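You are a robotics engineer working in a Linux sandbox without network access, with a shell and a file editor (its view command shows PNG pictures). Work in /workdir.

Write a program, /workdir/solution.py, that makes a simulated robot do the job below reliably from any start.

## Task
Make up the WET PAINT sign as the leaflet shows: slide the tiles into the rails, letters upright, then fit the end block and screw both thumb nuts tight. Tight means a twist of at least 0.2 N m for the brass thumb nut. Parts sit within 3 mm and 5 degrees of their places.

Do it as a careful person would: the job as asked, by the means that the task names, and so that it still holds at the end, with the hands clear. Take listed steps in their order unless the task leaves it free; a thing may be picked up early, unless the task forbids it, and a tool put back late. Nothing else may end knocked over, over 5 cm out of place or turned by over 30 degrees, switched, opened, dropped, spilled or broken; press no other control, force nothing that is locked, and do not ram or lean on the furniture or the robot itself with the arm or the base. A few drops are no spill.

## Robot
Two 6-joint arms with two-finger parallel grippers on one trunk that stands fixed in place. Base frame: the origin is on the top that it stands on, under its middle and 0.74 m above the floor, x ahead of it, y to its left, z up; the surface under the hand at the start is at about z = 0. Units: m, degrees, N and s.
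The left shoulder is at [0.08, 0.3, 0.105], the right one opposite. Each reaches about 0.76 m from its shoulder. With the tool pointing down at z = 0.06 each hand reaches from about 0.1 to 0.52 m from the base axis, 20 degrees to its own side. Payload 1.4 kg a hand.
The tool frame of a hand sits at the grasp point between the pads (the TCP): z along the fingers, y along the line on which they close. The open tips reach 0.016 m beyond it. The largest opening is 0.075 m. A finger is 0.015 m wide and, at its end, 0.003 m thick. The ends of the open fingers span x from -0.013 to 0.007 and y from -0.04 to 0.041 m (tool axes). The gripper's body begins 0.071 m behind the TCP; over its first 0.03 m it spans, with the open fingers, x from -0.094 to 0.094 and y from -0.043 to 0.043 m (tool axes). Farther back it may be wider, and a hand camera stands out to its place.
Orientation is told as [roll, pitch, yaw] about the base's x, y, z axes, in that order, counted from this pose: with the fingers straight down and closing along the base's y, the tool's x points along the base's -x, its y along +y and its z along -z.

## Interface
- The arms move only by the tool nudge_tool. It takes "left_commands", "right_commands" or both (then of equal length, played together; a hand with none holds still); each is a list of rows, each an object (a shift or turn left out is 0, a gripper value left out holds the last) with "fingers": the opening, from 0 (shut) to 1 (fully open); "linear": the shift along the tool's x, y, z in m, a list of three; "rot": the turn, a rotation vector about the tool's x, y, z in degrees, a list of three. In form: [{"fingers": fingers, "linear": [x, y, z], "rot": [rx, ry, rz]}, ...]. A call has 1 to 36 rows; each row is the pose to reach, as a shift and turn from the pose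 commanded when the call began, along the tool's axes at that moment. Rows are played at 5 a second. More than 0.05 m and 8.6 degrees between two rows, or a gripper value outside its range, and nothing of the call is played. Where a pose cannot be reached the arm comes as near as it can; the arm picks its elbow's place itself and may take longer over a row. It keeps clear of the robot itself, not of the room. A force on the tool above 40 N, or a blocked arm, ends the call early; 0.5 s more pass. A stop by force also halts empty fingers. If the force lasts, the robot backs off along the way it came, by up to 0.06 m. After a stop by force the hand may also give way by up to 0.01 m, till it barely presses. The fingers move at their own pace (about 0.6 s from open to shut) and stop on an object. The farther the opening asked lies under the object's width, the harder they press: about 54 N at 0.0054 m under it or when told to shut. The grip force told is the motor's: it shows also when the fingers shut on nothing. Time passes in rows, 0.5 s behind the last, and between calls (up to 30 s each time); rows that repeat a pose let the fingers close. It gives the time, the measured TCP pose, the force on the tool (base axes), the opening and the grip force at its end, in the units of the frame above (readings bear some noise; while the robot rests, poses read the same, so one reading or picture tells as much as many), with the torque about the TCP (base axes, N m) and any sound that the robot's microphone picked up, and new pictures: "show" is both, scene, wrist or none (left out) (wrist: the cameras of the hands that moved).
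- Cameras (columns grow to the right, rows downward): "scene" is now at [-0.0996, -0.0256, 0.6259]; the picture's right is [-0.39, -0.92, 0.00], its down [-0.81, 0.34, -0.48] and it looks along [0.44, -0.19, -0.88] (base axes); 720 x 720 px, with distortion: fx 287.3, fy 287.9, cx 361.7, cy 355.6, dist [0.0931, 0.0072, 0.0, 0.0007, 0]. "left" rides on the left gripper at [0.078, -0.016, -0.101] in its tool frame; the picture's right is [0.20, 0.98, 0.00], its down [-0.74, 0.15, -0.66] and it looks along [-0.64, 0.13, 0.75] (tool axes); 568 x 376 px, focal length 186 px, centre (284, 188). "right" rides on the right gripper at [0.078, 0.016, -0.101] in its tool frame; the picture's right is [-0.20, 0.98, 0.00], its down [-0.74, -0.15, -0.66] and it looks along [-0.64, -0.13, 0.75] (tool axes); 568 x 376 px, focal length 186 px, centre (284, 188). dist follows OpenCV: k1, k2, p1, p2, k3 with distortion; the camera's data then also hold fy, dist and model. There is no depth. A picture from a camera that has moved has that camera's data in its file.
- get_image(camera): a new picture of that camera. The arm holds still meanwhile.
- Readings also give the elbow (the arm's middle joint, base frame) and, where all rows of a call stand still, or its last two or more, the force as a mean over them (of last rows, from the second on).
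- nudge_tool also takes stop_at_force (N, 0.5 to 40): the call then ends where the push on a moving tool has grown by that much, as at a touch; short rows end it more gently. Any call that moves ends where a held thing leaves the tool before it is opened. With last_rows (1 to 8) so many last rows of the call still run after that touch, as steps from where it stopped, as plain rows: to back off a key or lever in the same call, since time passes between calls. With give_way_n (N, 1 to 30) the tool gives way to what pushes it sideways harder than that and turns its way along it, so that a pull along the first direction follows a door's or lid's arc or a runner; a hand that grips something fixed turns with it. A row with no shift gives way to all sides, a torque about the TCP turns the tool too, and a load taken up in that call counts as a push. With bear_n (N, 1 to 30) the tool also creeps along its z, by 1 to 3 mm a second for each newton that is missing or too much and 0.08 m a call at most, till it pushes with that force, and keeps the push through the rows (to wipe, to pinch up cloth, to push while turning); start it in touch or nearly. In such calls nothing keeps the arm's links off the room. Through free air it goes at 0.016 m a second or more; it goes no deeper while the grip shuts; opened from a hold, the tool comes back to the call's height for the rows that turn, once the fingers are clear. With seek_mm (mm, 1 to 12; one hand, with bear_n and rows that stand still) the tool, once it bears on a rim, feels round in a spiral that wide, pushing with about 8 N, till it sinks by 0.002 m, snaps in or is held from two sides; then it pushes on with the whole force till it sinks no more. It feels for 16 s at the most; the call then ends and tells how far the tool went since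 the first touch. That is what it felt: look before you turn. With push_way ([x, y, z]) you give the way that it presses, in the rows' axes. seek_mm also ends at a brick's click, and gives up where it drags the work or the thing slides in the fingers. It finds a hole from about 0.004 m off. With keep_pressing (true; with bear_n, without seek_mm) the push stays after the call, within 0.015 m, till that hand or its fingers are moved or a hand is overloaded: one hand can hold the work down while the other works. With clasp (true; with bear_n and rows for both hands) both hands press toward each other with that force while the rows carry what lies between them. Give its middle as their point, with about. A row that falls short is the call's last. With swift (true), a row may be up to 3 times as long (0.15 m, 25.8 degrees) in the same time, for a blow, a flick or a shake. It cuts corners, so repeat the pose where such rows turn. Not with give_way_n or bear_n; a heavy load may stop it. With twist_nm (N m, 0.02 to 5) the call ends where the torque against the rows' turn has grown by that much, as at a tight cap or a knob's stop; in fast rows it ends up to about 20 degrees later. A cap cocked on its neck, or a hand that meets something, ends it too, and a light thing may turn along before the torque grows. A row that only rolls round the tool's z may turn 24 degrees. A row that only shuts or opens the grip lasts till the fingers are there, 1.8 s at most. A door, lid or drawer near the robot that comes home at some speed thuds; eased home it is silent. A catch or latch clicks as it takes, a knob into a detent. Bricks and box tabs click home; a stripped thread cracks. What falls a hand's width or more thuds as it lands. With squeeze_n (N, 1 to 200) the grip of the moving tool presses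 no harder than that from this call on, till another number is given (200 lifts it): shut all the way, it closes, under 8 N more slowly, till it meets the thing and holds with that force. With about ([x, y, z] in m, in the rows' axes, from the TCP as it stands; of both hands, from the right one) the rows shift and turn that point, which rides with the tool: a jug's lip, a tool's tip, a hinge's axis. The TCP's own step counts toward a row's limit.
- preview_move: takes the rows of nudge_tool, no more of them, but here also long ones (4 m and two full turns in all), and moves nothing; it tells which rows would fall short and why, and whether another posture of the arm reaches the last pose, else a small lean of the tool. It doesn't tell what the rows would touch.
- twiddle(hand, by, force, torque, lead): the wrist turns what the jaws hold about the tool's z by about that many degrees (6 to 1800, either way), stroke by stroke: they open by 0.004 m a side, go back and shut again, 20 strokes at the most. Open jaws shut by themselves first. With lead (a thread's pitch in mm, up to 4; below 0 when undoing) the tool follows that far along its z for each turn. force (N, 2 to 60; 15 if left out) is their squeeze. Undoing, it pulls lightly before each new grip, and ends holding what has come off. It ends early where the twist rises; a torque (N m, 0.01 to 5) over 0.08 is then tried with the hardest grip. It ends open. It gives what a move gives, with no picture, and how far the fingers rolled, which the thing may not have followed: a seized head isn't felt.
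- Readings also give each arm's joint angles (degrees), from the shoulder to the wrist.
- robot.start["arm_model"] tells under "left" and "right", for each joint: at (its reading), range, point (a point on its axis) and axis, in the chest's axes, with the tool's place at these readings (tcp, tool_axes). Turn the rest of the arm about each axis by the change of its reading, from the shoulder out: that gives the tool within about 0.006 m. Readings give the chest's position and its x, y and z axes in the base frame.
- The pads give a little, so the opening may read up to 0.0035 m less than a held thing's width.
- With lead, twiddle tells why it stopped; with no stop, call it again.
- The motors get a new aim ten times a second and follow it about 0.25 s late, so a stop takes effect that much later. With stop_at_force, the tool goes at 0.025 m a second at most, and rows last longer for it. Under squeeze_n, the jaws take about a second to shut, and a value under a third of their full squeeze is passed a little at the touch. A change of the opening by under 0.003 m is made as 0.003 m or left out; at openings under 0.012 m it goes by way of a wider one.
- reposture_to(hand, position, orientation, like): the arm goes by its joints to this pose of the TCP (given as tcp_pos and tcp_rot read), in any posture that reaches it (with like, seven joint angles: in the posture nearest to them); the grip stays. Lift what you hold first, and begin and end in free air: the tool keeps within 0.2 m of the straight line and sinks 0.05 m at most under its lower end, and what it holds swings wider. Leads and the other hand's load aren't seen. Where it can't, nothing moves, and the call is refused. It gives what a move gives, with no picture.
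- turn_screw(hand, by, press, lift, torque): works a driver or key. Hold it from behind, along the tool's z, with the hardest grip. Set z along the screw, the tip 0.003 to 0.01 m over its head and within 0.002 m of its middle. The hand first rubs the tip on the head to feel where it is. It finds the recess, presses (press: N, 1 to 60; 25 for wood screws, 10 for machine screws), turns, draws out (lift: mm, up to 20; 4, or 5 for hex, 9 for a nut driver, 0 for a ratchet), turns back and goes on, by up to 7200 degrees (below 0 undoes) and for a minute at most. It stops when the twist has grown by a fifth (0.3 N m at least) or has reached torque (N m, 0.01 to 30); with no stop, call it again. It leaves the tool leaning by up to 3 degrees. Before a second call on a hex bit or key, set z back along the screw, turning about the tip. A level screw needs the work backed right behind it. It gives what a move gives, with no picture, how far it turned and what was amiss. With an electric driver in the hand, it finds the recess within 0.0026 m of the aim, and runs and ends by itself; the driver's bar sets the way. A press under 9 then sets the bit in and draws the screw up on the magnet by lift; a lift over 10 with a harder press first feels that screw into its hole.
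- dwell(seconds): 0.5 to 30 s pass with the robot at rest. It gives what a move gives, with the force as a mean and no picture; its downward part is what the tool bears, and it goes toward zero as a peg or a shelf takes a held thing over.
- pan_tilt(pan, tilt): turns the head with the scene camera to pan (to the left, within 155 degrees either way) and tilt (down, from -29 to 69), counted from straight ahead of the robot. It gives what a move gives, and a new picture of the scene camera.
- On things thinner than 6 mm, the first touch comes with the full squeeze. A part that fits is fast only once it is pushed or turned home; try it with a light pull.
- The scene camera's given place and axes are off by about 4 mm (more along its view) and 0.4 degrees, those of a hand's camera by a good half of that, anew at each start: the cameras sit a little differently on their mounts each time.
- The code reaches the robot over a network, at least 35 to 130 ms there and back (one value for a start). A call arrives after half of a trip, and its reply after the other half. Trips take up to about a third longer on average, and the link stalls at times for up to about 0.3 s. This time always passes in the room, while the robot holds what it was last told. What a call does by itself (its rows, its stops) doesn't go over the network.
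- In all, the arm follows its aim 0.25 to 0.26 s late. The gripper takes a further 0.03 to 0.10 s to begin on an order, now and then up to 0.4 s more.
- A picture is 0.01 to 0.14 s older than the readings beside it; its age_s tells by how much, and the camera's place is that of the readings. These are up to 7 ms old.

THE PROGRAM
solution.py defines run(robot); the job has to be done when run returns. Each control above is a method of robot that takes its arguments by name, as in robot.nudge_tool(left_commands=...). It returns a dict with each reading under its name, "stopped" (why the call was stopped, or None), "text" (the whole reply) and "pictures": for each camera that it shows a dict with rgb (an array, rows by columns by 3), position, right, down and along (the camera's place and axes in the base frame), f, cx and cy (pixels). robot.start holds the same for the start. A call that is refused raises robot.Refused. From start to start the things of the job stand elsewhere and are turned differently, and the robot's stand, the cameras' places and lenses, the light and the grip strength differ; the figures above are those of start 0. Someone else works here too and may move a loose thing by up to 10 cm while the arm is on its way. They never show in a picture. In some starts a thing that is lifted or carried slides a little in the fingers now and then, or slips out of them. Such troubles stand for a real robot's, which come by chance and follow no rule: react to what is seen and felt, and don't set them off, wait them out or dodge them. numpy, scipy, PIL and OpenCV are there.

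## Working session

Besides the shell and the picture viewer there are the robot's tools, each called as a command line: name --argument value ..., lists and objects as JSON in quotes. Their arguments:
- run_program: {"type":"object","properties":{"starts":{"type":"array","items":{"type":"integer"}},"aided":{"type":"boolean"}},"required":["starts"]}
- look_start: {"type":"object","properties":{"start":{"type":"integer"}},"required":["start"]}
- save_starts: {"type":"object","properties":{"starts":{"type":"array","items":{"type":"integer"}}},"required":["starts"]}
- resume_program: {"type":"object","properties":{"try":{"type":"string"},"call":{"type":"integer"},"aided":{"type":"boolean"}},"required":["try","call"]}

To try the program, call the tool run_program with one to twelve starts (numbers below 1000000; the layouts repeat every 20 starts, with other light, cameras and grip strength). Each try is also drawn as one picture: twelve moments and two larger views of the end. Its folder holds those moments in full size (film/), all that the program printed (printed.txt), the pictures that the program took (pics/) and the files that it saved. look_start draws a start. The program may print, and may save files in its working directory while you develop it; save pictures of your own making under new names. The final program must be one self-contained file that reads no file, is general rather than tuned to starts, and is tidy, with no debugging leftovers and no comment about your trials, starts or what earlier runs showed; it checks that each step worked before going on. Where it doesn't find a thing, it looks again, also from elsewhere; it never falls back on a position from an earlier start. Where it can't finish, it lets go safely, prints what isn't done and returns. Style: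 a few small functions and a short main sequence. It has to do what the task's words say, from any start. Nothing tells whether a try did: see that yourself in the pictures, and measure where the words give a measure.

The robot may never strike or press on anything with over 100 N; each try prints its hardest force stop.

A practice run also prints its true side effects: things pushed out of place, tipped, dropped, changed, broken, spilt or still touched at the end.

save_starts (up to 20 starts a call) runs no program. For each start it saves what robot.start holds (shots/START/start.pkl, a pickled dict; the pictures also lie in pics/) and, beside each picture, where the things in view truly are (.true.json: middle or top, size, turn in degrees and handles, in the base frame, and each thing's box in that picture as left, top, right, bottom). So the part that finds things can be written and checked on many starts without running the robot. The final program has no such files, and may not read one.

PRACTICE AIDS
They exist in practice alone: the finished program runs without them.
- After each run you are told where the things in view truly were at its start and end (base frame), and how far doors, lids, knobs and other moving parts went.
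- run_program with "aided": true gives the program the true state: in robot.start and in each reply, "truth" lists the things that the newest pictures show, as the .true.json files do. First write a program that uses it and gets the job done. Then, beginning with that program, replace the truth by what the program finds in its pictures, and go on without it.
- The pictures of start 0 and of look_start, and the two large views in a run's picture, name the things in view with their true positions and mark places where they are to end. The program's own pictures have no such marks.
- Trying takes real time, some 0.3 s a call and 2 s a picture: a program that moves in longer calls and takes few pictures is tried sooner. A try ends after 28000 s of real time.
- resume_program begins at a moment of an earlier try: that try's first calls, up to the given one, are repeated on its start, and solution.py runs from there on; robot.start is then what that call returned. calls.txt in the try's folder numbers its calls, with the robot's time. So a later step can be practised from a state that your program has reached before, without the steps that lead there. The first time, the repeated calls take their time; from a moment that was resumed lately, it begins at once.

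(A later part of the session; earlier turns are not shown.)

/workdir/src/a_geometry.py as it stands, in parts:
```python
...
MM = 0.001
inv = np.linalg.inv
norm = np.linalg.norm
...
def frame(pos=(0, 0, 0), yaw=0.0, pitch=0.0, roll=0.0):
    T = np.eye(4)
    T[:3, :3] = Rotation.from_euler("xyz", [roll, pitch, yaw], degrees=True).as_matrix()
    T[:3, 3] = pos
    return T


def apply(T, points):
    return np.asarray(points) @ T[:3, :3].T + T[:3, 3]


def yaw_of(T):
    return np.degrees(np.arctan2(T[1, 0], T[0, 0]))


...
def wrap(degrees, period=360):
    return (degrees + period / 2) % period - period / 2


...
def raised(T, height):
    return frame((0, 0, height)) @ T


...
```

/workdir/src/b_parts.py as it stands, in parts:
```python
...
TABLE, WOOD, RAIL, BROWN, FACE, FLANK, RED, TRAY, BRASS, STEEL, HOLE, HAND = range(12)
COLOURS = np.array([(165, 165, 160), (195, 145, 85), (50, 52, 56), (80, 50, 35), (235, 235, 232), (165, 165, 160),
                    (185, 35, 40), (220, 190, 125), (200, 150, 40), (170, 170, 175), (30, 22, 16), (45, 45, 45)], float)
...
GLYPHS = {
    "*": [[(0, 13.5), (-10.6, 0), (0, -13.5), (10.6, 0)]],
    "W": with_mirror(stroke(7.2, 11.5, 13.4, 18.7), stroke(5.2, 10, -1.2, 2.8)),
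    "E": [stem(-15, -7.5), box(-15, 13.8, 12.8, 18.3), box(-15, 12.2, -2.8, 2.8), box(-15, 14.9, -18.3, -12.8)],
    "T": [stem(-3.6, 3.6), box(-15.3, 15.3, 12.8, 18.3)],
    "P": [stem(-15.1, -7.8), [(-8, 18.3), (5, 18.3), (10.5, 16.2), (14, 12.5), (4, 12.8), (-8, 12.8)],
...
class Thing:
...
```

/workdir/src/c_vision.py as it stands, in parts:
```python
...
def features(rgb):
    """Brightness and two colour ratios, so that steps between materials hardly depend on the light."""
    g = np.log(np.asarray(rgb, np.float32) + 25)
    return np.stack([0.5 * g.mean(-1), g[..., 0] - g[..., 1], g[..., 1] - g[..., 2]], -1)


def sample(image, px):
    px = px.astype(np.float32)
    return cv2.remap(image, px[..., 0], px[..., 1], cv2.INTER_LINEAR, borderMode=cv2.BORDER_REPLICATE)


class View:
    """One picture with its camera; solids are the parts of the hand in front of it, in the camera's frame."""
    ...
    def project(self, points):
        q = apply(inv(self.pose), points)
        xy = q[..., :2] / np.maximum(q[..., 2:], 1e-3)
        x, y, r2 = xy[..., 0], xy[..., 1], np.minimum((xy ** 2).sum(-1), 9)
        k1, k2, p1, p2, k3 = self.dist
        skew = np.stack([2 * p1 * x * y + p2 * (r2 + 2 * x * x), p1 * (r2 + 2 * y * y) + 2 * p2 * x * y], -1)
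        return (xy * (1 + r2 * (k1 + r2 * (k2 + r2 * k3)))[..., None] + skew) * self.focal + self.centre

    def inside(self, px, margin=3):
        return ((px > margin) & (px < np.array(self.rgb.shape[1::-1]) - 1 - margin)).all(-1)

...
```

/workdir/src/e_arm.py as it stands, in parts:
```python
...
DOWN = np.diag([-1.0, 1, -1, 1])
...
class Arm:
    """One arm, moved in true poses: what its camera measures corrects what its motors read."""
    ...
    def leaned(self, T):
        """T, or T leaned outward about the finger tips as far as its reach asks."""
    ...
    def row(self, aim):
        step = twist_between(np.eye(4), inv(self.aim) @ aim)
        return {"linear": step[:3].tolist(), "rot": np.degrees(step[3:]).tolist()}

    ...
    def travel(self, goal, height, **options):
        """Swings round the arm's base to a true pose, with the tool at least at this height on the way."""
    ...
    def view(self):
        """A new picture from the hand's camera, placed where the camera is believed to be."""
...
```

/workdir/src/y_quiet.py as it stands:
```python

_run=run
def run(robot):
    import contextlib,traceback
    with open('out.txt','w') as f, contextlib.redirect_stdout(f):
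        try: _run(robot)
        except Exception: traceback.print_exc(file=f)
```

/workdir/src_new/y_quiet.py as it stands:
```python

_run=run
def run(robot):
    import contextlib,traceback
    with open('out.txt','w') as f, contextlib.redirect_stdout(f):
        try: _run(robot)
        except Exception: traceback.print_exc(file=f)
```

View /workdir/tmp/v.png

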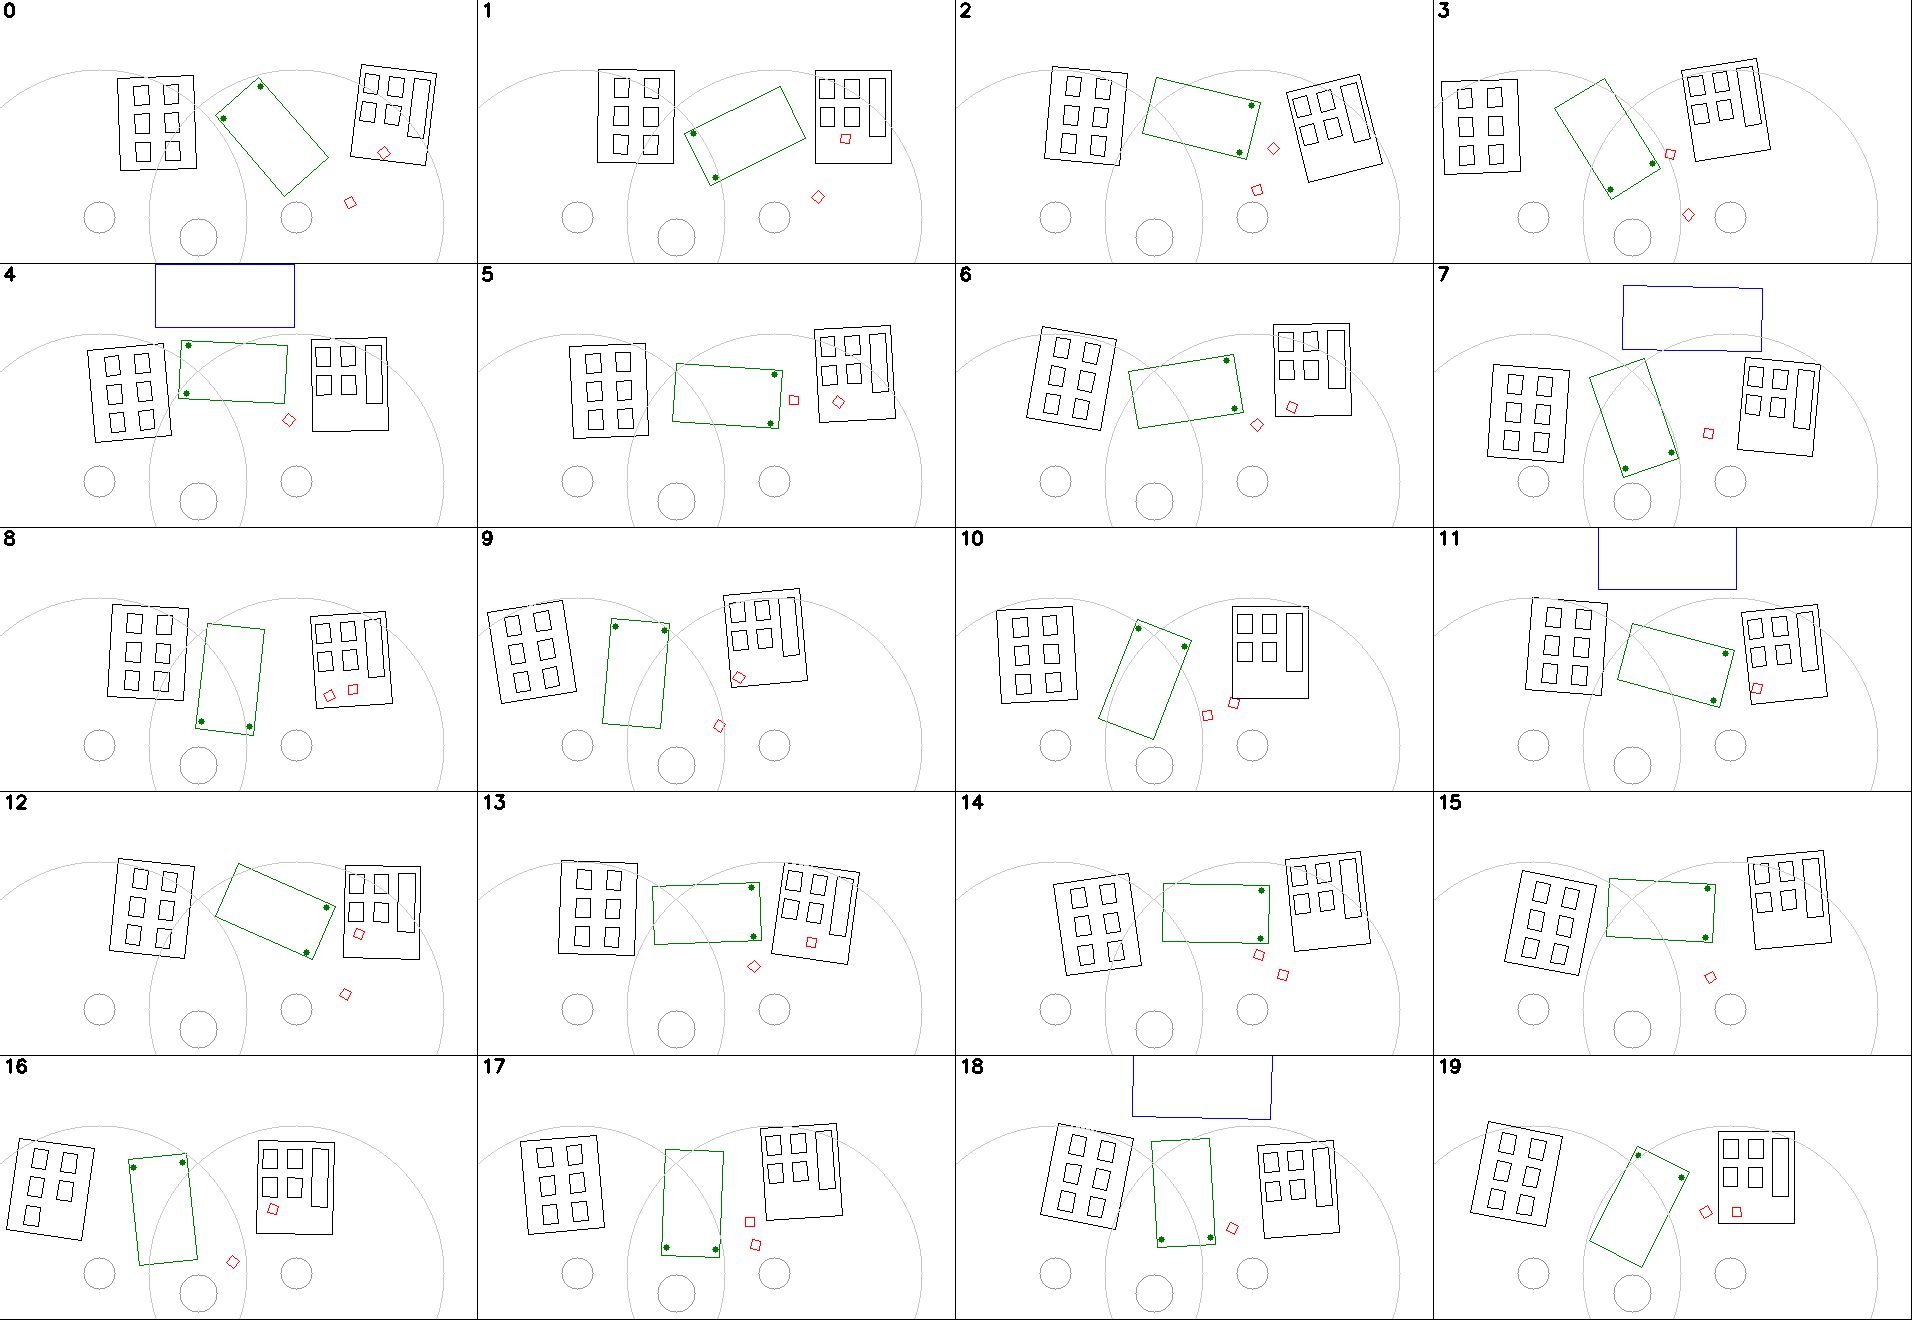

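```bash
cd /workdir && cat > src/x_prev.py <<'EOF'
import time
np.set_printoptions(precision=2,suppress=True,linewidth=200)
def run(robot):
    L,R=Arm(robot,'left'),Arm(robot,'right')
    L.travel(frame((.1,.53,.13),80)@DOWN,.12)
    R.travel(frame((.26,-.2,.08),25)@DOWN,.1)
    def prev(T):
        r=robot.preview_move(right_commands=[R.row(raised(T,.04)),R.row(T)]); return r
    r=prev(frame((.3,-.1,.03),30)@DOWN); print({k:v for k,v in r.items()})
    r=prev(frame((.05,-.02,.03),90)@DOWN); print({k:v for k,v in r.items()})
    r=prev(frame((.13,-.3,.02),0)@DOWN); print({k:v for k,v in r.items()})
    t0=time.time()
    for roll in (-100,-50,0,50,100):
        print('mast roll',roll)
        for x in (.2,.16,.12,.08):
            s=''
            for y in (.1,.06,.02,-.02,-.06,-.1):
                sw=np.degrees(np.arctan2(y+.3,x-.06)); t=prev(frame((x,y,.035),sw+roll)@DOWN)['text']
                s+=' X' if 'short' in t and 'none' not in t.lower() and 'no row' not in t.lower() else ' .'
            print(x,s)
    print(time.time()-t0)
    for roll in (-100,-50,0,50,100):
        for rad in (.14,.12,.1,.08,.06):
            print(roll,rad,prev(frame((.06+rad,-.3,.02),roll)@DOWN)['text'][:200].replace('\n',' | '))
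EOF
./build.sh a_geometry.py b_parts.py c_vision.py e_arm.py x_prev.py y_quiet.py
```

```text
(no output)
```

run_program --starts '[2]' --aided true

```text
start 2: the program ran to its end; ended at 27 s after 150 calls; force stops 0; side effects: none; picture: runs/012_start2/film.png
truly, at the start (base frame, m): railed sign board middle [0.362, -0.144, 0.019], turned -104.0 degrees; diamond tile middle [0.45, 0.154, 0.011], turned -95.0 degrees; letter w tile middle [0.396, -0.449, 0.011], turned -76.0 degrees; letter e tile middle [0.371, 0.251, 0.011], turned -95.0 degrees; letter t tile middle [0.278, 0.169, 0.011], turned -95.0 degrees; diamond tile middle [0.331, -0.543, 0.011], turned -76.0 degrees; letter p tile middle [0.286, 0.258, 0.011], turned -95.0 degrees; letter a tile middle [0.414, -0.521, 0.011], turned -76.0 degrees; letter i tile middle [0.457, 0.244, 0.011], turned -95.0 degrees; letter n tile middle [0.364, 0.162, 0.011], turned -95.0 degrees; letter t tile middle [0.312, -0.47, 0.011], turned -76.0 degrees; end block middle [0.379, -0.61, 0.01], turned -76.0 degrees; brass thumb nut middle [0.27, -0.362, 0.007], turned -42.0 degrees; brass thumb nut middle [0.144, -0.313, 0.007], turned -163.0 degrees; tile tray middle [0.368, 0.206, 0.007], turned -95.0 degrees; end block tray middle [0.332, -0.546, 0.007], turned -76.0 degrees
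truly, at the end (base frame, m): railed sign board middle [0.362, -0.144, 0.019], turned -104.0 degrees; diamond tile middle [0.45, 0.154, 0.011], turned -95.0 degrees; letter w tile middle [0.396, -0.449, 0.011], turned -76.0 degrees; letter e tile middle [0.371, 0.251, 0.011], turned -95.0 degrees; letter t tile middle [0.278, 0.169, 0.011], turned -95.0 degrees; diamond tile middle [0.331, -0.543, 0.011], turned -76.0 degrees; letter p tile middle [0.286, 0.258, 0.011], turned -95.0 degrees; letter a tile middle [0.414, -0.521, 0.011], turned -76.0 degrees; letter i tile middle [0.457, 0.244, 0.011], turned -95.0 degrees; letter n tile middle [0.364, 0.162, 0.011], turned -95.0 degrees; letter t tile middle [0.312, -0.47, 0.011], turned -76.0 degrees; end block middle [0.379, -0.61, 0.01], turned -76.0 degrees; brass thumb nut middle [0.27, -0.362, 0.007], turned -42.0 degrees; brass thumb nut middle [0.144, -0.313, 0.007], turned -163.0 degrees; wet paint sign leaflet middle [0.628, -0.212, 0.133], turned -89.0 degrees; end block tray middle [0.332, -0.546, 0.007], turned -76.0 degrees
```

```bash
cd /workdir && cut -c1-700 runs/012_start2/out.txt
```

```text
{'stopped': None, 'text': 'every row is in reach', 'every row is in reach': '', 'truth': [{'name': 'railed sign board', 'centre': [0.362, -0.144, 0.019], 'size': [0.322, 0.176, 0.038], 'yaw': -104.0, 'tilt': 0, 'foot_top_z': [0.0, 0.038]}, {'name': 'diamond tile', 'centre': [0.45, 0.154, 0.011], 'size': [0.044, 0.058, 0.014], 'yaw': -95.0, 'tilt': 0, 'foot_top_z': [0.004, 0.018]}, {'name': 'letter w tile', 'centre': [0.396, -0.449, 0.011], 'size': [0.044, 0.058, 0.014], 'yaw': -76.0, 'tilt': 0, 'foot_top_z': [0.004, 0.018]}, {'name': 'letter e tile', 'centre': [0.371, 0.251, 0.011], 'size': [0.044, 0.058, 0.014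], 'yaw': -95.0, 'tilt': 0, 'foot_top_z': [0.004, 0.018]}, {'name': 'letter t tile
{'stopped': None, 'text': "right hand would fall short: row 1, 2 (row 1: the arm would meet the robot's body; short by 0.038 m and 9.0 degrees; no clear posture reaches the last pose from here)", 'right hand would fall short': "row 1, 2 (row 1: the arm would meet the robot's body; short by 0.038 m and 9.0 degrees; no clear posture reaches the last pose from here)", 'truth': [{'name': 'railed sign board', 'centre': [0.362, -0.144, 0.019], 'size': [0.322, 0.176, 0.038], 'yaw': -104.0, 'tilt': 0, 'foot_top_z': [0.0, 0.038]}, {'name': 'diamond tile', 'centre': [0.45, 0.154, 0.011], 'size': [0.044, 0.058, 0.014], 'yaw': -95.0, 'tilt': 0, 'foot_top_z': [0.004, 0.018]}, {'name': 'letter w tile', 'c
{'stopped': None, 'text': "right hand would fall short: row 1, 2 (row 1: the arm would meet the robot's body; short by 0.061 m and 9.0 degrees; no clear posture reaches the last pose from here)", 'right hand would fall short': "row 1, 2 (row 1: the arm would meet the robot's body; short by 0.061 m and 9.0 degrees; no clear posture reaches the last pose from here)", 'truth': [{'name': 'railed sign board', 'centre': [0.362, -0.144, 0.019], 'size': [0.322, 0.176, 0.038], 'yaw': -104.0, 'tilt': 0, 'foot_top_z': [0.0, 0.038]}, {'name': 'diamond tile', 'centre': [0.45, 0.154, 0.011], 'size': [0.044, 0.058, 0.014], 'yaw': -95.0, 'tilt': 0, 'foot_top_z': [0.004, 0.018]}, {'name': 'letter w tile', 'c
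mast roll -100
0.2  . . . . . .
0.16  . . . . . .
0.12  . . . . . .
0.08  . . . X X .
mast roll -50
0.2  . . . . . .
0.16  . . . . . .
0.12  . . . . . .
0.08  . X X X . .
mast roll 0
0.2  . . . . . .
0.16  . . . . . .
0.12  . . . . . .
0.08  . . X X X X
mast roll 50
0.2  . . . . . .
0.16  . . . . . .
0.12  . . . X X .
0.08  . . X X X .
mast roll 100
0.2  . . . . . .
0.16  . . . . . .
0.12  . X . . X .
0.08  X X X X X .
13.475940227508545
-100 0.14 every row is in reach
-100 0.12 right hand would fall short: row 1, 2 (row 1: the arm would meet the robot's body; short by 0.013 m and 12.0 degrees; no clear posture reaches the last pose from here; it does with the tool turned by 
-100 0.1 right hand would fall short: row 1, 2 (row 1: the arm would meet the robot's body; short by 0.036 m and 32.0 degrees; no clear posture reaches the last pose from here; it does with the tool turned by 
-100 0.08 right hand would fall short: row 1, 2 (row 1: the arm would meet the robot's body; short by 0.054 m and 42.0 degrees; no clear posture reaches the last pose from here)
-100 0.06 right hand would fall short: row 1, 2 (row 1: the arm would meet the robot's body; short by 0.07 m and 51.0 degrees; no clear posture reaches the last pose from here)
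-50 0.14 every row is in reach
-50 0.12 every row is in reach
-50 0.1 right hand would fall short: row 1, 2 (row 1: the arm would meet the robot's body; short by 0.009 m and 5.0 degrees; no clear posture reaches the last pose from here; it does with the tool turned by [
-50 0.08 right hand would fall short: row 1, 2 (row 1: the arm would meet the robot's body; short by 0.029 m and 14.0 degrees; no clear posture reaches the last pose from here; it does with the tool turned by 
-50 0.06 right hand would fall short: row 1, 2 (row 1: the arm would meet the robot's body; short by 0.047 m and 21.0 degrees; no clear posture reaches the last pose from here)
0 0.14 right hand would fall short: row 1, 2 (row 1: the arm would meet the robot's body; short by 0.007 m and 2.0 degrees; no clear posture reaches the last pose from here; it does with the tool turned by [
0 0.12 right hand would fall short: row 1, 2 (row 1: the arm would meet the robot's body; short by 0.026 m and 5.0 degrees; no clear posture reaches the last pose from here; it does with the tool turned by [
0 0.1 right hand would fall short: row 1, 2 (row 1: the arm would meet the robot's body; short by 0.04 m and 7.0 degrees; no clear posture reaches the last pose from here; it does with the tool turned by [-
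0 0.08 right hand would fall short: row 1, 2 (row 1: the arm would meet the robot's body; short by 0.054 m and 8.0 degrees; no clear posture reaches the last pose from here)
0 0.06 right hand would fall short: row 1, 2 (row 1: the arm would meet the robot's body; short by 0.067 m and 9.0 degrees; no clear posture reaches the last pose from here)
50 0.14 every row is in reach
50 0.12 every row is in reach
50 0.1 right hand would fall short: row 1, 2 (row 1: the arm would meet the robot's body; short by 0.046 m and 8.0 degrees; no clear posture reaches the last pose from here; it does with the tool turned by [
50 0.08 right hand would fall short: row 1, 2 (row 1: the arm would meet the robot's body; short by 0.068 m and 10.0 degrees; no clear posture reaches the last pose from here; it does with the tool turned by 
50 0.06 right hand would fall short: row 1, 2 (row 1: the arm would meet the robot's body; short by 0.087 m and 12.0 degrees; no clear posture reaches the last pose from here)
100 0.14 every row is in reach
100 0.12 right hand would fall short: row 1, 2 (row 1: the arm would meet the robot's body; short by 0.011 m and 7.0 degrees; no clear posture reaches the last pose from here; it does with the tool turned by [
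100 0.1 right hand would fall short: row 1, 2 (row 1: the arm would meet the robot's body; short by 0.033 m and 17.0 degrees; no clear posture reaches the last pose from here; it does with the tool turned by 
100 0.08 right hand would fall short: row 1, 2 (row 1: the arm would meet the robot's body; short by 0.048 m and 23.0 degrees; no clear posture reaches the last pose from here)
100 0.06 right hand would fall short: row 1, 2 (row 1: the arm would meet the robot's body; short by 0.062 m and 27.0 degrees; no clear posture reaches the last pose from here)
```

```bash
cd /workdir && cat > src/x_data.py <<'EOF'
import pickle
def run(robot):
    LOG=[]
    A=[Arm(robot,'left'),Arm(robot,'right')]
    for a,s in zip(A,(1,-1)):
        def at(sw,r,z): return a.leaned(frame((*a.base,z),sw)@frame((r,0,0))@DOWN)
        x,y=a.read[:2,3]-a.base; sw=np.degrees(np.arctan2(y,x))
        a.travel(at(sw,.2,.16),.12); a.travel(at(s*100,.2,.16),.16); a.travel(at(s*100,.27,.16),.16)
        print(a.read[:3,3],a.reply['stopped'],a.reply[a.hand+'_contact_force'])
    for pan,tilt in ((0,62),(-35,58),(35,58)):
        LOG.append(('scene',robot.pan_tilt(pan=pan,tilt=tilt)))
    for a,s in zip(A,(1,-1)):
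        def at(sw,r,z): return a.leaned(frame((*a.base,z),sw)@frame((r,0,0))@DOWN)
        a.travel(at(s*100,.2,.16),.16); a.travel(at(0,.2,.16),.16)
        LOG.append((a.hand,robot.get_image(camera=a.hand)))
        a.travel(at(s*10,.33,.08),.08)
        LOG.append((a.hand,robot.get_image(camera=a.hand)))
    pickle.dump(LOG,open('log.pkl','wb'))
EOF
./build.sh a_geometry.py b_parts.py c_vision.py e_arm.py x_data.py y_quiet.py
```

```text
(no output)
```

run_program --starts '[22,23,27,29,36,37]' --aided true

```text
start 22: the program ran to its end; ended at 43 s after 19 calls; force stops 0; side effects: none; picture: runs/013_start22/film.png
truly, at the start (base frame, m): railed sign board middle [0.362, -0.144, 0.019], turned -104.0 degrees; diamond tile middle [0.45, 0.154, 0.011], turned -95.0 degrees; letter w tile middle [0.396, -0.449, 0.011], turned -76.0 degrees; letter e tile middle [0.371, 0.251, 0.011], turned -95.0 degrees; letter t tile middle [0.278, 0.169, 0.011], turned -95.0 degrees; diamond tile middle [0.331, -0.543, 0.011], turned -76.0 degrees; letter p tile middle [0.286, 0.258, 0.011], turned -95.0 degrees; letter a tile middle [0.414, -0.521, 0.011], turned -76.0 degrees; letter i tile middle [0.457, 0.244, 0.011], turned -95.0 degrees; letter n tile middle [0.364, 0.162, 0.011], turned -95.0 degrees; letter t tile middle [0.312, -0.47, 0.011], turned -76.0 degrees; end block middle [0.379, -0.61, 0.01], turned -76.0 degrees; brass thumb nut middle [0.27, -0.362, 0.007], turned -42.0 degrees; brass thumb nut middle [0.144, -0.313, 0.007], turned -163.0 degrees; tile tray middle [0.368, 0.206, 0.007], turned -95.0 degrees; end block tray middle [0.332, -0.546, 0.007], turned -76.0 degrees
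truly, at the end (base frame, m): railed sign board middle [0.362, -0.144, 0.019], turned -104.0 degrees; diamond tile middle [0.45, 0.154, 0.011], turned -95.0 degrees; letter w tile middle [0.396, -0.449, 0.011], turned -76.0 degrees; letter e tile middle [0.371, 0.251, 0.011], turned -95.0 degrees; letter t tile middle [0.278, 0.169, 0.011], turned -95.0 degrees; diamond tile middle [0.331, -0.543, 0.011], turned -76.0 degrees; letter p tile middle [0.286, 0.258, 0.011], turned -95.0 degrees; letter a tile middle [0.414, -0.521, 0.011], turned -76.0 degrees; letter i tile middle [0.457, 0.244, 0.011], turned -95.0 degrees; letter n tile middle [0.364, 0.162, 0.011], turned -95.0 degrees; letter t tile middle [0.312, -0.47, 0.011], turned -76.0 degrees; end block middle [0.379, -0.61, 0.01], turned -76.0 degrees; brass thumb nut middle [0.27, -0.362, 0.007], turned -42.0 degrees; brass thumb nut middle [0.144, -0.313, 0.007], turned -163.0 degrees; tile tray middle [0.368, 0.206, 0.007], turned -95.0 degrees; end block tray middle [0.332, -0.546, 0.007], turned -76.0 degrees

start 23: the program ran to its end; ended at 44 s after 19 calls; force stops 0; side effects: none; picture: runs/013_start23/film.png
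truly, at the start (base frame, m): railed sign board middle [0.3, 0.074, 0.019], turned -148.0 degrees; diamond tile middle [0.424, 0.416, 0.011], turned -88.0 degrees; letter w tile middle [0.46, -0.195, 0.011], turned -81.0 degrees; letter e tile middle [0.335, 0.503, 0.011], turned -88.0 degrees; letter t tile middle [0.252, 0.411, 0.011], turned -88.0 degrees; diamond tile middle [0.387, -0.282, 0.011], turned -81.0 degrees; letter p tile middle [0.249, 0.501, 0.011], turned -88.0 degrees; letter a tile middle [0.472, -0.269, 0.011], turned -81.0 degrees; letter i tile middle [0.421, 0.506, 0.011], turned -88.0 degrees; letter n tile middle [0.338, 0.413, 0.011], turned -88.0 degrees; letter t tile middle [0.375, -0.208, 0.011], turned -81.0 degrees; end block middle [0.428, -0.354, 0.01], turned -81.0 degrees; brass thumb nut middle [0.253, -0.116, 0.007], turned 81.0 degrees; brass thumb nut middle [0.069, -0.171, 0.007], turned -136.0 degrees; end block tray middle [0.387, -0.285, 0.007], turned -81.0 degrees; tile tray middle [0.336, 0.458, 0.007], turned -88.0 degrees
truly, at the end (base frame, m): railed sign board middle [0.3, 0.074, 0.019], turned -148.0 degrees; diamond tile middle [0.424, 0.416, 0.011], turned -88.0 degrees; letter w tile middle [0.46, -0.195, 0.011], turned -81.0 degrees; letter e tile middle [0.335, 0.503, 0.011], turned -88.0 degrees; letter t tile middle [0.252, 0.411, 0.011], turned -88.0 degrees; diamond tile middle [0.387, -0.282, 0.011], turned -81.0 degrees; letter p tile middle [0.249, 0.501, 0.011], turned -88.0 degrees; letter a tile middle [0.472, -0.269, 0.011], turned -81.0 degrees; letter i tile middle [0.421, 0.506, 0.011], turned -88.0 degrees; letter n tile middle [0.338, 0.413, 0.011], turned -88.0 degrees; letter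 t tile middle [0.375, -0.208, 0.011], turned -81.0 degrees; end block middle [0.428, -0.354, 0.01], turned -81.0 degrees; brass thumb nut middle [0.253, -0.116, 0.007], turned 81.0 degrees; brass thumb nut middle [0.069, -0.171, 0.007], turned -136.0 degrees; end block tray middle [0.387, -0.285, 0.007], turned -81.0 degrees; tile tray middle [0.336, 0.458, 0.007], turned -88.0 degrees

start 27: the program ran to its end; ended at 44 s after 19 calls; force stops 0; side effects: none; picture: runs/013_start27/film.png
truly, at the start (base frame, m): railed sign board middle [0.253, -0.006, 0.019], turned -161.0 degrees; diamond tile middle [0.35, 0.264, 0.011], turned -94.0 degrees; letter w tile middle [0.378, -0.375, 0.011], turned -95.0 degrees; letter e tile middle [0.27, 0.359, 0.011], turned -94.0 degrees; letter t tile middle [0.179, 0.275, 0.011], turned -94.0 degrees; diamond tile middle [0.286, -0.442, 0.011], turned -95.0 degrees; letter p tile middle [0.184, 0.365, 0.011], turned -94.0 degrees; letter a tile middle [0.371, -0.449, 0.011], turned -95.0 degrees; letter i tile middle [0.356, 0.354, 0.011], turned -94.0 degrees; letter n tile middle [0.264, 0.27, 0.011], turned -94.0 degrees; letter t tile middle [0.293, -0.367, 0.011], turned -95.0 degrees; end block middle [0.309, -0.521, 0.01], turned -95.0 degrees; brass thumb nut middle [0.206, -0.232, 0.007], turned -95.0 degrees; tile tray middle [0.267, 0.314, 0.007], turned -94.0 degrees; wet paint sign leaflet middle [0.554, -0.183, 0.133], turned -91.0 degrees; end block tray middle [0.286, -0.445, 0.007], turned -95.0 degrees
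truly, at the end (base frame, m): railed sign board middle [0.253, -0.006, 0.019], turned -161.0 degrees; diamond tile middle [0.35, 0.264, 0.011], turned -94.0 degrees; letter w tile middle [0.378, -0.375, 0.011], turned -95.0 degrees; letter e tile middle [0.27, 0.359, 0.011], turned -94.0 degrees; letter t tile middle [0.179, 0.275, 0.011], turned -94.0 degrees; diamond tile middle [0.286, -0.442, 0.011], turned -95.0 degrees; letter p tile middle [0.184, 0.365, 0.011], turned -94.0 degrees; letter a tile middle [0.371, -0.449, 0.011], turned -95.0 degrees; letter i tile middle [0.356, 0.354, 0.011], turned -94.0 degrees; letter n tile middle [0.264, 0.27, 0.011], turned -94.0 degrees; letter t tile middle [0.293, -0.367, 0.011], turned -95.0 degrees; end block middle [0.309, -0.521, 0.01], turned -95.0 degrees; brass thumb nut middle [0.222, -0.402, 0.011], turned -60.0 degrees; brass thumb nut middle [0.206, -0.232, 0.007], turned -95.0 degrees; tile tray middle [0.267, 0.314, 0.007], turned -94.0 degrees; end block tray middle [0.286, -0.445, 0.007], turned -95.0 degrees

start 29: the program ran to its end; ended at 44 s after 19 calls; force stops 0; side effects: none; picture: runs/013_start29/film.png
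truly, at the start (base frame, m): railed sign board middle [0.279, 0.121, 0.019], turned -5.0 degrees; diamond tile middle [0.437, 0.405, 0.011], turned -81.0 degrees; letter w tile middle [0.465, -0.187, 0.011], turned -85.0 degrees; letter e tile middle [0.338, 0.481, 0.011], turned -81.0 degrees; letter t tile middle [0.267, 0.379, 0.011], turned -81.0 degrees; diamond tile middle [0.386, -0.269, 0.011], turned -85.0 degrees; letter p tile middle [0.253, 0.467, 0.011], turned -81.0 degrees; letter a tile middle [0.471, -0.262, 0.011], turned -85.0 degrees; letter i tile middle [0.423, 0.494, 0.011], turned -81.0 degrees; letter n tile middle [0.352, 0.392, 0.011], turned -81.0 degrees; letter t tile middle [0.38, -0.194, 0.011], turned -85.0 degrees; end block middle [0.421, -0.343, 0.01], turned -85.0 degrees; brass thumb nut middle [0.267, -0.191, 0.011], turned -125.0 degrees; brass thumb nut middle [0.12, -0.132, 0.007], turned -35.0 degrees; end block tray middle [0.386, -0.272, 0.007], turned -85.0 degrees; tile tray middle [0.345, 0.436, 0.007], turned -81.0 degrees
truly, at the end (base frame, m): railed sign board middle [0.279, 0.121, 0.019], turned -5.0 degrees; diamond tile middle [0.437, 0.405, 0.011], turned -81.0 degrees; letter w tile middle [0.465, -0.187, 0.011], turned -85.0 degrees; letter e tile middle [0.338, 0.481, 0.011], turned -81.0 degrees; letter t tile middle [0.267, 0.379, 0.011], turned -81.0 degrees; diamond tile middle [0.386, -0.269, 0.011], turned -85.0 degrees; letter p tile middle [0.253, 0.467, 0.011], turned -81.0 degrees; letter a tile middle [0.471, -0.262, 0.011], turned -85.0 degrees; letter i tile middle [0.423, 0.494, 0.011], turned -81.0 degrees; letter n tile middle [0.352, 0.392, 0.011], turned -81.0 degrees; letter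 t tile middle [0.38, -0.194, 0.011], turned -85.0 degrees; end block middle [0.421, -0.343, 0.01], turned -85.0 degrees; brass thumb nut middle [0.267, -0.191, 0.011], turned -125.0 degrees; brass thumb nut middle [0.12, -0.132, 0.007], turned -35.0 degrees; end block tray middle [0.386, -0.272, 0.007], turned -85.0 degrees; tile tray middle [0.345, 0.436, 0.007], turned -81.0 degrees

start 36: the program ran to its end; ended at 43 s after 19 calls; force stops 0; side effects: none; picture: runs/013_start36/film.png
truly, at the start (base frame, m): railed sign board middle [0.254, 0.107, 0.019], turned 6.0 degrees; diamond tile middle [0.395, 0.39, 0.011], turned -98.0 degrees; letter w tile middle [0.408, -0.219, 0.011], turned -91.0 degrees; letter e tile middle [0.322, 0.491, 0.011], turned -98.0 degrees; diamond tile middle [0.321, -0.293, 0.011], turned -91.0 degrees; letter p tile middle [0.236, 0.502, 0.011], turned -98.0 degrees; letter a tile middle [0.407, -0.294, 0.011], turned -91.0 degrees; letter i tile middle [0.407, 0.479, 0.011], turned -98.0 degrees; letter n tile middle [0.31, 0.402, 0.011], turned -98.0 degrees; letter t tile middle [0.322, -0.218, 0.011], turned -91.0 degrees; end block middle [0.35, -0.37, 0.01], turned -91.0 degrees; brass thumb nut middle [0.256, -0.228, 0.011], turned 74.0 degrees; brass thumb nut middle [0.096, -0.106, 0.007], turned -44.0 degrees; end block tray middle [0.321, -0.296, 0.007], turned -91.0 degrees; tile tray middle [0.316, 0.446, 0.007], turned -98.0 degrees; orange t-shirt middle [0.297, -0.54, 0.035], its own corners (two of the hem, then the upper outer ends) [[0.216, -0.535, 0.002], [0.292, -0.517, 0.001], [0.313, -0.638, 0.001], [0.236, -0.467, 0.003]], the middle of its top edge [0.389, -0.593, 0.002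], 17% lying open
truly, at the end (base frame, m): railed sign board middle [0.254, 0.107, 0.019], turned 6.0 degrees; diamond tile middle [0.395, 0.39, 0.011], turned -98.0 degrees; letter w tile middle [0.408, -0.219, 0.011], turned -91.0 degrees; letter e tile middle [0.322, 0.491, 0.011], turned -98.0 degrees; letter t tile middle [0.224, 0.413, 0.011], turned -98.0 degrees; diamond tile middle [0.321, -0.293, 0.011], turned -91.0 degrees; letter p tile middle [0.236, 0.502, 0.011], turned -98.0 degrees; letter a tile middle [0.407, -0.294, 0.011], turned -91.0 degrees; letter i tile middle [0.407, 0.479, 0.011], turned -98.0 degrees; letter n tile middle [0.31, 0.402, 0.011], turned -98.0 degrees; letter t tile middle [0.322, -0.218, 0.011], turned -91.0 degrees; end block middle [0.35, -0.37, 0.01], turned -91.0 degrees; brass thumb nut middle [0.256, -0.228, 0.011], turned 74.0 degrees; brass thumb nut middle [0.096, -0.106, 0.007], turned -44.0 degrees; end block tray middle [0.321, -0.296, 0.007], turned -91.0 degrees; tile tray middle [0.316, 0.446, 0.007], turned -98.0 degrees

start 37: the program ran to its end; ended at 44 s after 19 calls; force stops 0; side effects: none; picture: runs/013_start37/film.png
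truly, at the start (base frame, m): railed sign board middle [0.274, -0.051, 0.019], turned 178.0 degrees; diamond tile middle [0.42, 0.307, 0.011], turned -85.0 degrees; letter w tile middle [0.45, -0.296, 0.011], turned -86.0 degrees; letter e tile middle [0.326, 0.389, 0.011], turned -85.0 degrees; letter t tile middle [0.249, 0.291, 0.011], turned -85.0 degrees; diamond tile middle [0.369, -0.377, 0.011], turned -86.0 degrees; letter p tile middle [0.24, 0.381, 0.011], turned -85.0 degrees; letter a tile middle [0.455, -0.371, 0.011], turned -86.0 degrees; letter i tile middle [0.412, 0.397, 0.011], turned -85.0 degrees; letter n tile middle [0.335, 0.299, 0.011], turned -85.0 degrees; letter t tile middle [0.364, -0.302, 0.011], turned -86.0 degrees; end block middle [0.404, -0.452, 0.01], turned -86.0 degrees; brass thumb nut middle [0.147, -0.241, 0.007], turned -101.0 degrees; brass thumb nut middle [0.217, -0.225, 0.007], turned 91.0 degrees; tile tray middle [0.33, 0.344, 0.007], turned -85.0 degrees; end block tray middle [0.369, -0.38, 0.007], turned -86.0 degrees
truly, at the end (base frame, m): railed sign board middle [0.274, -0.051, 0.019], turned 178.0 degrees; diamond tile middle [0.42, 0.307, 0.011], turned -85.0 degrees; letter w tile middle [0.45, -0.296, 0.011], turned -86.0 degrees; letter e tile middle [0.326, 0.389, 0.011], turned -85.0 degrees; letter t tile middle [0.249, 0.291, 0.011], turned -85.0 degrees; diamond tile middle [0.369, -0.377, 0.011], turned -86.0 degrees; letter p tile middle [0.24, 0.381, 0.011], turned -85.0 degrees; letter a tile middle [0.455, -0.371, 0.011], turned -86.0 degrees; letter i tile middle [0.412, 0.397, 0.011], turned -85.0 degrees; letter n tile middle [0.335, 0.299, 0.011], turned -85.0 degrees; letter t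 tile middle [0.364, -0.302, 0.011], turned -86.0 degrees; end block middle [0.404, -0.452, 0.01], turned -86.0 degrees; brass thumb nut middle [0.147, -0.241, 0.007], turned -101.0 degrees; brass thumb nut middle [0.217, -0.225, 0.007], turned 91.0 degrees; end block tray middle [0.369, -0.38, 0.007], turned -86.0 degrees; tile tray middle [0.33, 0.344, 0.007], turned -85.0 degrees
```

```bash
cd /workdir && python3 - <<'EOF'
import pickle,cv2,numpy as np
ims=[]
for s in (22,23,27,36):
    L=pickle.load(open(f'runs/013_start{s}/log.pkl','rb'))
    p=L[0][1]['pictures']['scene']; print({k:(np.round(v,3) if k!='rgb' else 0) for k,v in p.items() if k in('position','along','f')})
    ims.append(p['rgb'][130:520,:,::-1])
cv2.imwrite('tmp/v.png',np.vstack([np.hstack(ims[:2]),np.hstack(ims[2:])]))
EOF
```

```text
{'position': array([-0.095,  0.   ,  0.625]), 'along': array([ 0.469,  0.   , -0.883]), 'f': np.float64(285.6)}
{'position': array([-0.095, -0.   ,  0.625]), 'along': array([ 0.471, -0.   , -0.882]), 'f': np.float64(287.8)}
{'position': array([-0.095,  0.   ,  0.625]), 'along': array([ 0.471,  0.   , -0.882]), 'f': np.float64(312.7)}
{'position': array([-0.095, -0.   ,  0.625]), 'along': array([ 0.47 ,  0.   , -0.882]), 'f': np.float64(287.7)}
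```

View /workdir/tmp/v.png

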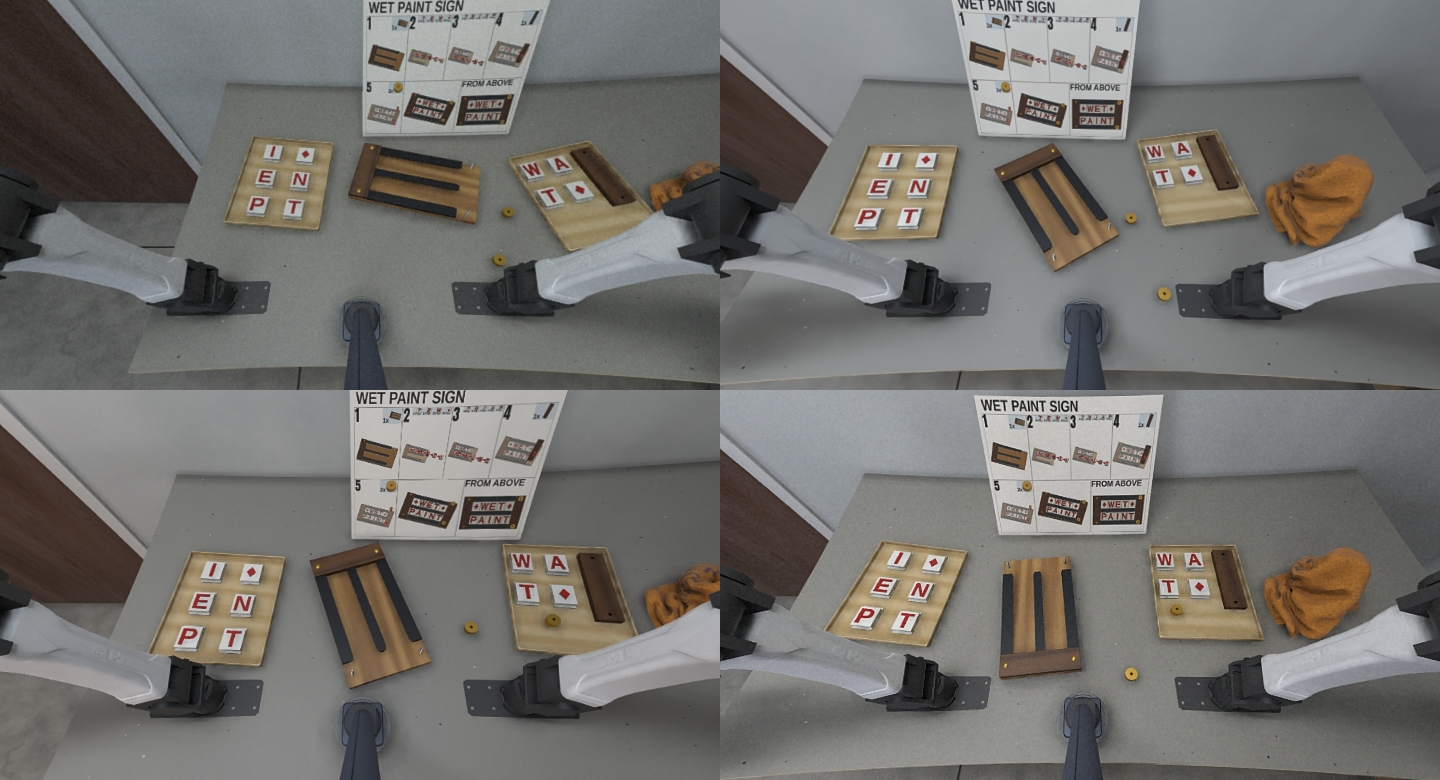

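```bash
cd /workdir && cat > src/d_find.py <<'EOF'


# ---------------------------------------------------------------- finding things

def plan_of(things, cell, margin):
    """How the things look from above, in the frame of the first, as features."""
    half = np.round((things[0].shape.size[:2] / 2 + margin) / cell).astype(int)
    fine = np.zeros((*(4 * (2 * half[::-1] + 1)), 3), np.float32) + (COLOURS[TABLE] + COLOURS[TRAY]) / 2
    for thing in things:
        for outline, _, _, top, _ in thing.shape.prisms:
            corners = apply(inv(things[0].pose) @ thing.pose, np.c_[outline, np.zeros(len(outline))] * MM)[:, :2]
            cv2.fillPoly(fine, [np.round((corners / cell + half) * 4 + 1.5).astype(np.int32)], COLOURS[top].tolist())
    return features(cv2.GaussianBlur(cv2.resize(fine, None, fx=0.25, fy=0.25, interpolation=cv2.INTER_AREA), (0, 0), 0.6))


def matches(view, things, centre, radius, count=1):
    """The best places for the first of the things (the others ride on it) about a centre: (score, pose) each."""
    size, kind = things[0].shape.size, things[0].kind
    cell = max(2 * MM, size[0] / 70)
    plan = plan_of(things, cell, 0 if kind in GLYPHS else 7 * MM)
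    steps, half = int(radius / cell), np.array(plan.shape[1::-1]) // 2
    grid = np.dstack(np.meshgrid(*[np.arange(-steps - h, steps + h + 1) * cell for h in half], [min(size[2], 14 * MM)]))
    found = []
    for yaw in np.arange(0, SYMMETRY.get(kind, 360), 5):
        chart = sample(view.feat, view.project(apply(frame(centre, yaw), grid)))
        scores = cv2.matchTemplate(chart + np.random.default_rng(0).normal(0, 0.02, chart.shape).astype(np.float32),
                                   plan, cv2.TM_CCOEFF_NORMED)
        for _ in range(count):
            _, score, _, at = cv2.minMaxLoc(scores)
            found.append((score, frame(centre, yaw) @ frame((*(np.array(at) - steps) * cell, 0))))
            cv2.circle(scores, at, int(size[0] / 2 / cell), -1, -1)
    best = []
    for score, pose in sorted(found, key=lambda match: -match[0]):
        if all(norm(pose[:2, 3] - other[:2, 3]) > size[0] / 2 for _, other in best):
            best.append((score, pose))
    return best[:count]


def red_spots(view, centre, radius):
    """Middles of the red patches of about a letter's size."""
    ticks = np.arange(-radius, radius, 2 * MM)
    grid = np.dstack(np.meshgrid(ticks, ticks, [14 * MM])) + centre
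    px = view.project(grid)
    chart = sample(view.feat, px)
    red = (chart[..., 1] - chart[..., 2] > 0.3) & view.inside(px)
    _, _, stats, _ = cv2.connectedComponentsWithStats(red.astype(np.uint8))
    return [grid[y + h // 2, x + w // 2] - (0, 0, 14 * MM) for x, y, w, h, area in stats[1:] if area > 35 and max(w, h) < 32]
EOF
cat >> src/b_parts.py <<'EOF'


SYMMETRY = {"*": 180, "I": 180, "N": 180, "block": 180, "tray": 180, "nut": 1}
EOF
cat > dev/t_find.py <<'EOF'
import sys,pickle,glob,time
exec(''.join(open('/workdir/src/'+f).read() for f in ('a_geometry.py','b_parts.py','c_vision.py','d_find.py')))
def kind(n): return 'board' if 'board' in n else 'tray' if 'tray' in n else 'block' if n=='end block' else 'nut' if 'nut' in n else ('*' if 'diamond' in n else n.split()[1].upper()) if 'tile' in n else None
for f in sorted(glob.glob('/workdir/runs/013*/log.pkl')):
    r=pickle.load(open(f,'rb'))[0][1]; v=View(r['pictures']['scene']); T=[(kind(x['name']),x) for x in r['truth']]
    def err(k,p):
        c=[x for kk,x in T if kk==k]
        if not c: return '?'
        x=min(c,key=lambda x:norm(x['centre'][:2]-p[:2,3])); return '%d/%d'%(norm(x['centre'][:2]-p[:2,3])*1000,wrap(yaw_of(p)-x['yaw'],SYMMETRY.get(k,360)))
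    C=np.array([.3,-.05,0]); out=[]; t0=time.time()
    for k,n in (('board',2),('tray',3),('block',2),('nut',4)):
        out.append(k+' '+' '.join('%.2f:%s'%(s,err(k,p)) for s,p in matches(v,[Thing(k,np.eye(4))],C,.7,n))+' (%.1fs)'%(time.time()-t0))
    print(f[14:25],' | '.join(out)); out=[]
    for c in red_spots(v,C,.7):
        m=sorted([(*matches(v,[Thing(k,np.eye(4))],c,.008)[0],k) for k in GLYPHS],key=lambda m:-m[0])
        out.append('%s%.2f(%s%.2f):%s'%(m[0][2],m[0][0],m[1][2],m[1][0],err(m[0][2],m[0][1])))
    print('   ',' '.join(out),'(%.1fs)'%(time.time()-t0))
EOF
python3 dev/t_find.py
```

```text
013_start22 board 0.85:3/-1 0.29:164/-1 (2.0s) | tray 0.27:762/76 0.22:9/1 0.21:1052/81 (4.5s) | block 0.65:19/1 0.59:469/81 (9.3s) | nut 0.87:7/0 0.86:8/0 0.75:515/0 (9.4s)
    *0.91(I0.62):7/-4 A0.82(I0.65):5/-4 T0.87(I0.80):5/0 W0.81(A0.62):5/0 N0.85(A0.60):4/0 *0.88(I0.64):2/0 T0.86(I0.79):4/0 I0.83(T0.69):3/0 P0.88(E0.65):4/0 E0.81(I0.69):5/0 (12.8s)
013_start23 board 0.87:6/-1 0.29:667/-77 (1.6s) | tray 0.37:1043/-82 0.26:32/88 0.25:748/-87 (3.7s) | block 0.68:5/1 0.54:749/81 (8.7s) | nut 0.89:3/0 0.86:5/0 0.71:589/0 0.63:405/0 (8.8s)
    *0.92(I0.65):8/-4 A0.83(*0.62):9/-4 T0.84(I0.76):6/0 W0.82(A0.65):7/-4 N0.89(A0.62):6/-2 T0.88(I0.82):6/-2 *0.89(I0.64):6/3 P0.90(E0.67):5/-2 E0.85(P0.68):7/-2 I0.87(T0.73):5/-2 (12.2s)
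013_start27 board 0.86:3/0 0.29:282/156 (1.8s) | tray 0.25:757/0 0.21:27/-80 0.20:459/30 (4.0s) | block 0.63:4/0 0.53:1119/-85 (8.9s) | nut 0.87:4/0 0.82:4/0 0.75:459/0 0.54:754/0 (9.0s)
    A0.87(N0.64):7/0 *0.92(I0.64):5/0 W0.86(A0.59):4/0 T0.89(I0.80):6/0 N0.90(A0.61):2/-1 *0.90(I0.64):2/4 T0.91(I0.79):4/-1 E0.89(P0.71):3/-1 P0.94(E0.70):3/-1 I0.88(T0.73):5/-1 (12.4s)
013_start29 board 0.86:3/0 0.29:266/15 (1.9s) | tray 0.37:1007/-89 0.26:33/-84 0.25:704/-89 (4.0s) | block 0.75:4/0 0.57:735/85 (9.0s) | nut 0.87:4/0 0.83:3/0 0.73:656/0 0.63:453/0 (9.1s)
    *0.89(I0.64):4/-5 A0.79(*0.61):3/0 T0.80(I0.70):4/0 T0.84(I0.79):9/0 N0.89(A0.59):10/1 *0.88(I0.65):11/1 P0.89(E0.64):11/0 E0.81(P0.67):12/-4 I0.87(T0.72):11/1 (12.3s)
013_start36 board 0.85:10/-1 0.28:696/129 (1.8s) | tray 0.37:1025/-72 0.24:734/-82 0.23:35/88 (4.1s) | block 0.69:12/1 0.53:340/-9 (9.1s) | nut 0.85:8/0 0.83:12/0 0.74:580/0 0.62:476/0 (9.2s)
    A0.86(N0.61):9/1 *0.91(I0.64):7/1 W0.87(A0.60):8/1 T0.87(I0.79):8/1 *0.89(I0.63):9/-2 N0.90(A0.63):9/-2 T0.90(I0.79):7/-2 I0.88(T0.74):10/3 E0.87(P0.68):8/-2 P0.91(E0.69):6/-2 (12.6s)
013_start37 board 0.85:3/2 0.33:637/107 (1.8s) | tray 0.25:307/86 0.23:49/-89 0.23:719/1 (4.0s) | block 0.61:8/1 0.55:1034/-4 (9.3s) | nut 0.89:3/0 0.87:5/0 0.70:591/0 (9.4s)
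    *0.93(I0.65):3/1 A0.88(N0.64):5/-4 T0.90(I0.79):3/1 W0.88(P0.59):4/-4 T0.92(I0.79):5/0 N0.93(A0.63):5/0 *0.89(I0.64):7/0 P0.91(E0.70):5/0 E0.90(P0.71):7/0 I0.91(T0.76):6/0 (12.9s)
```

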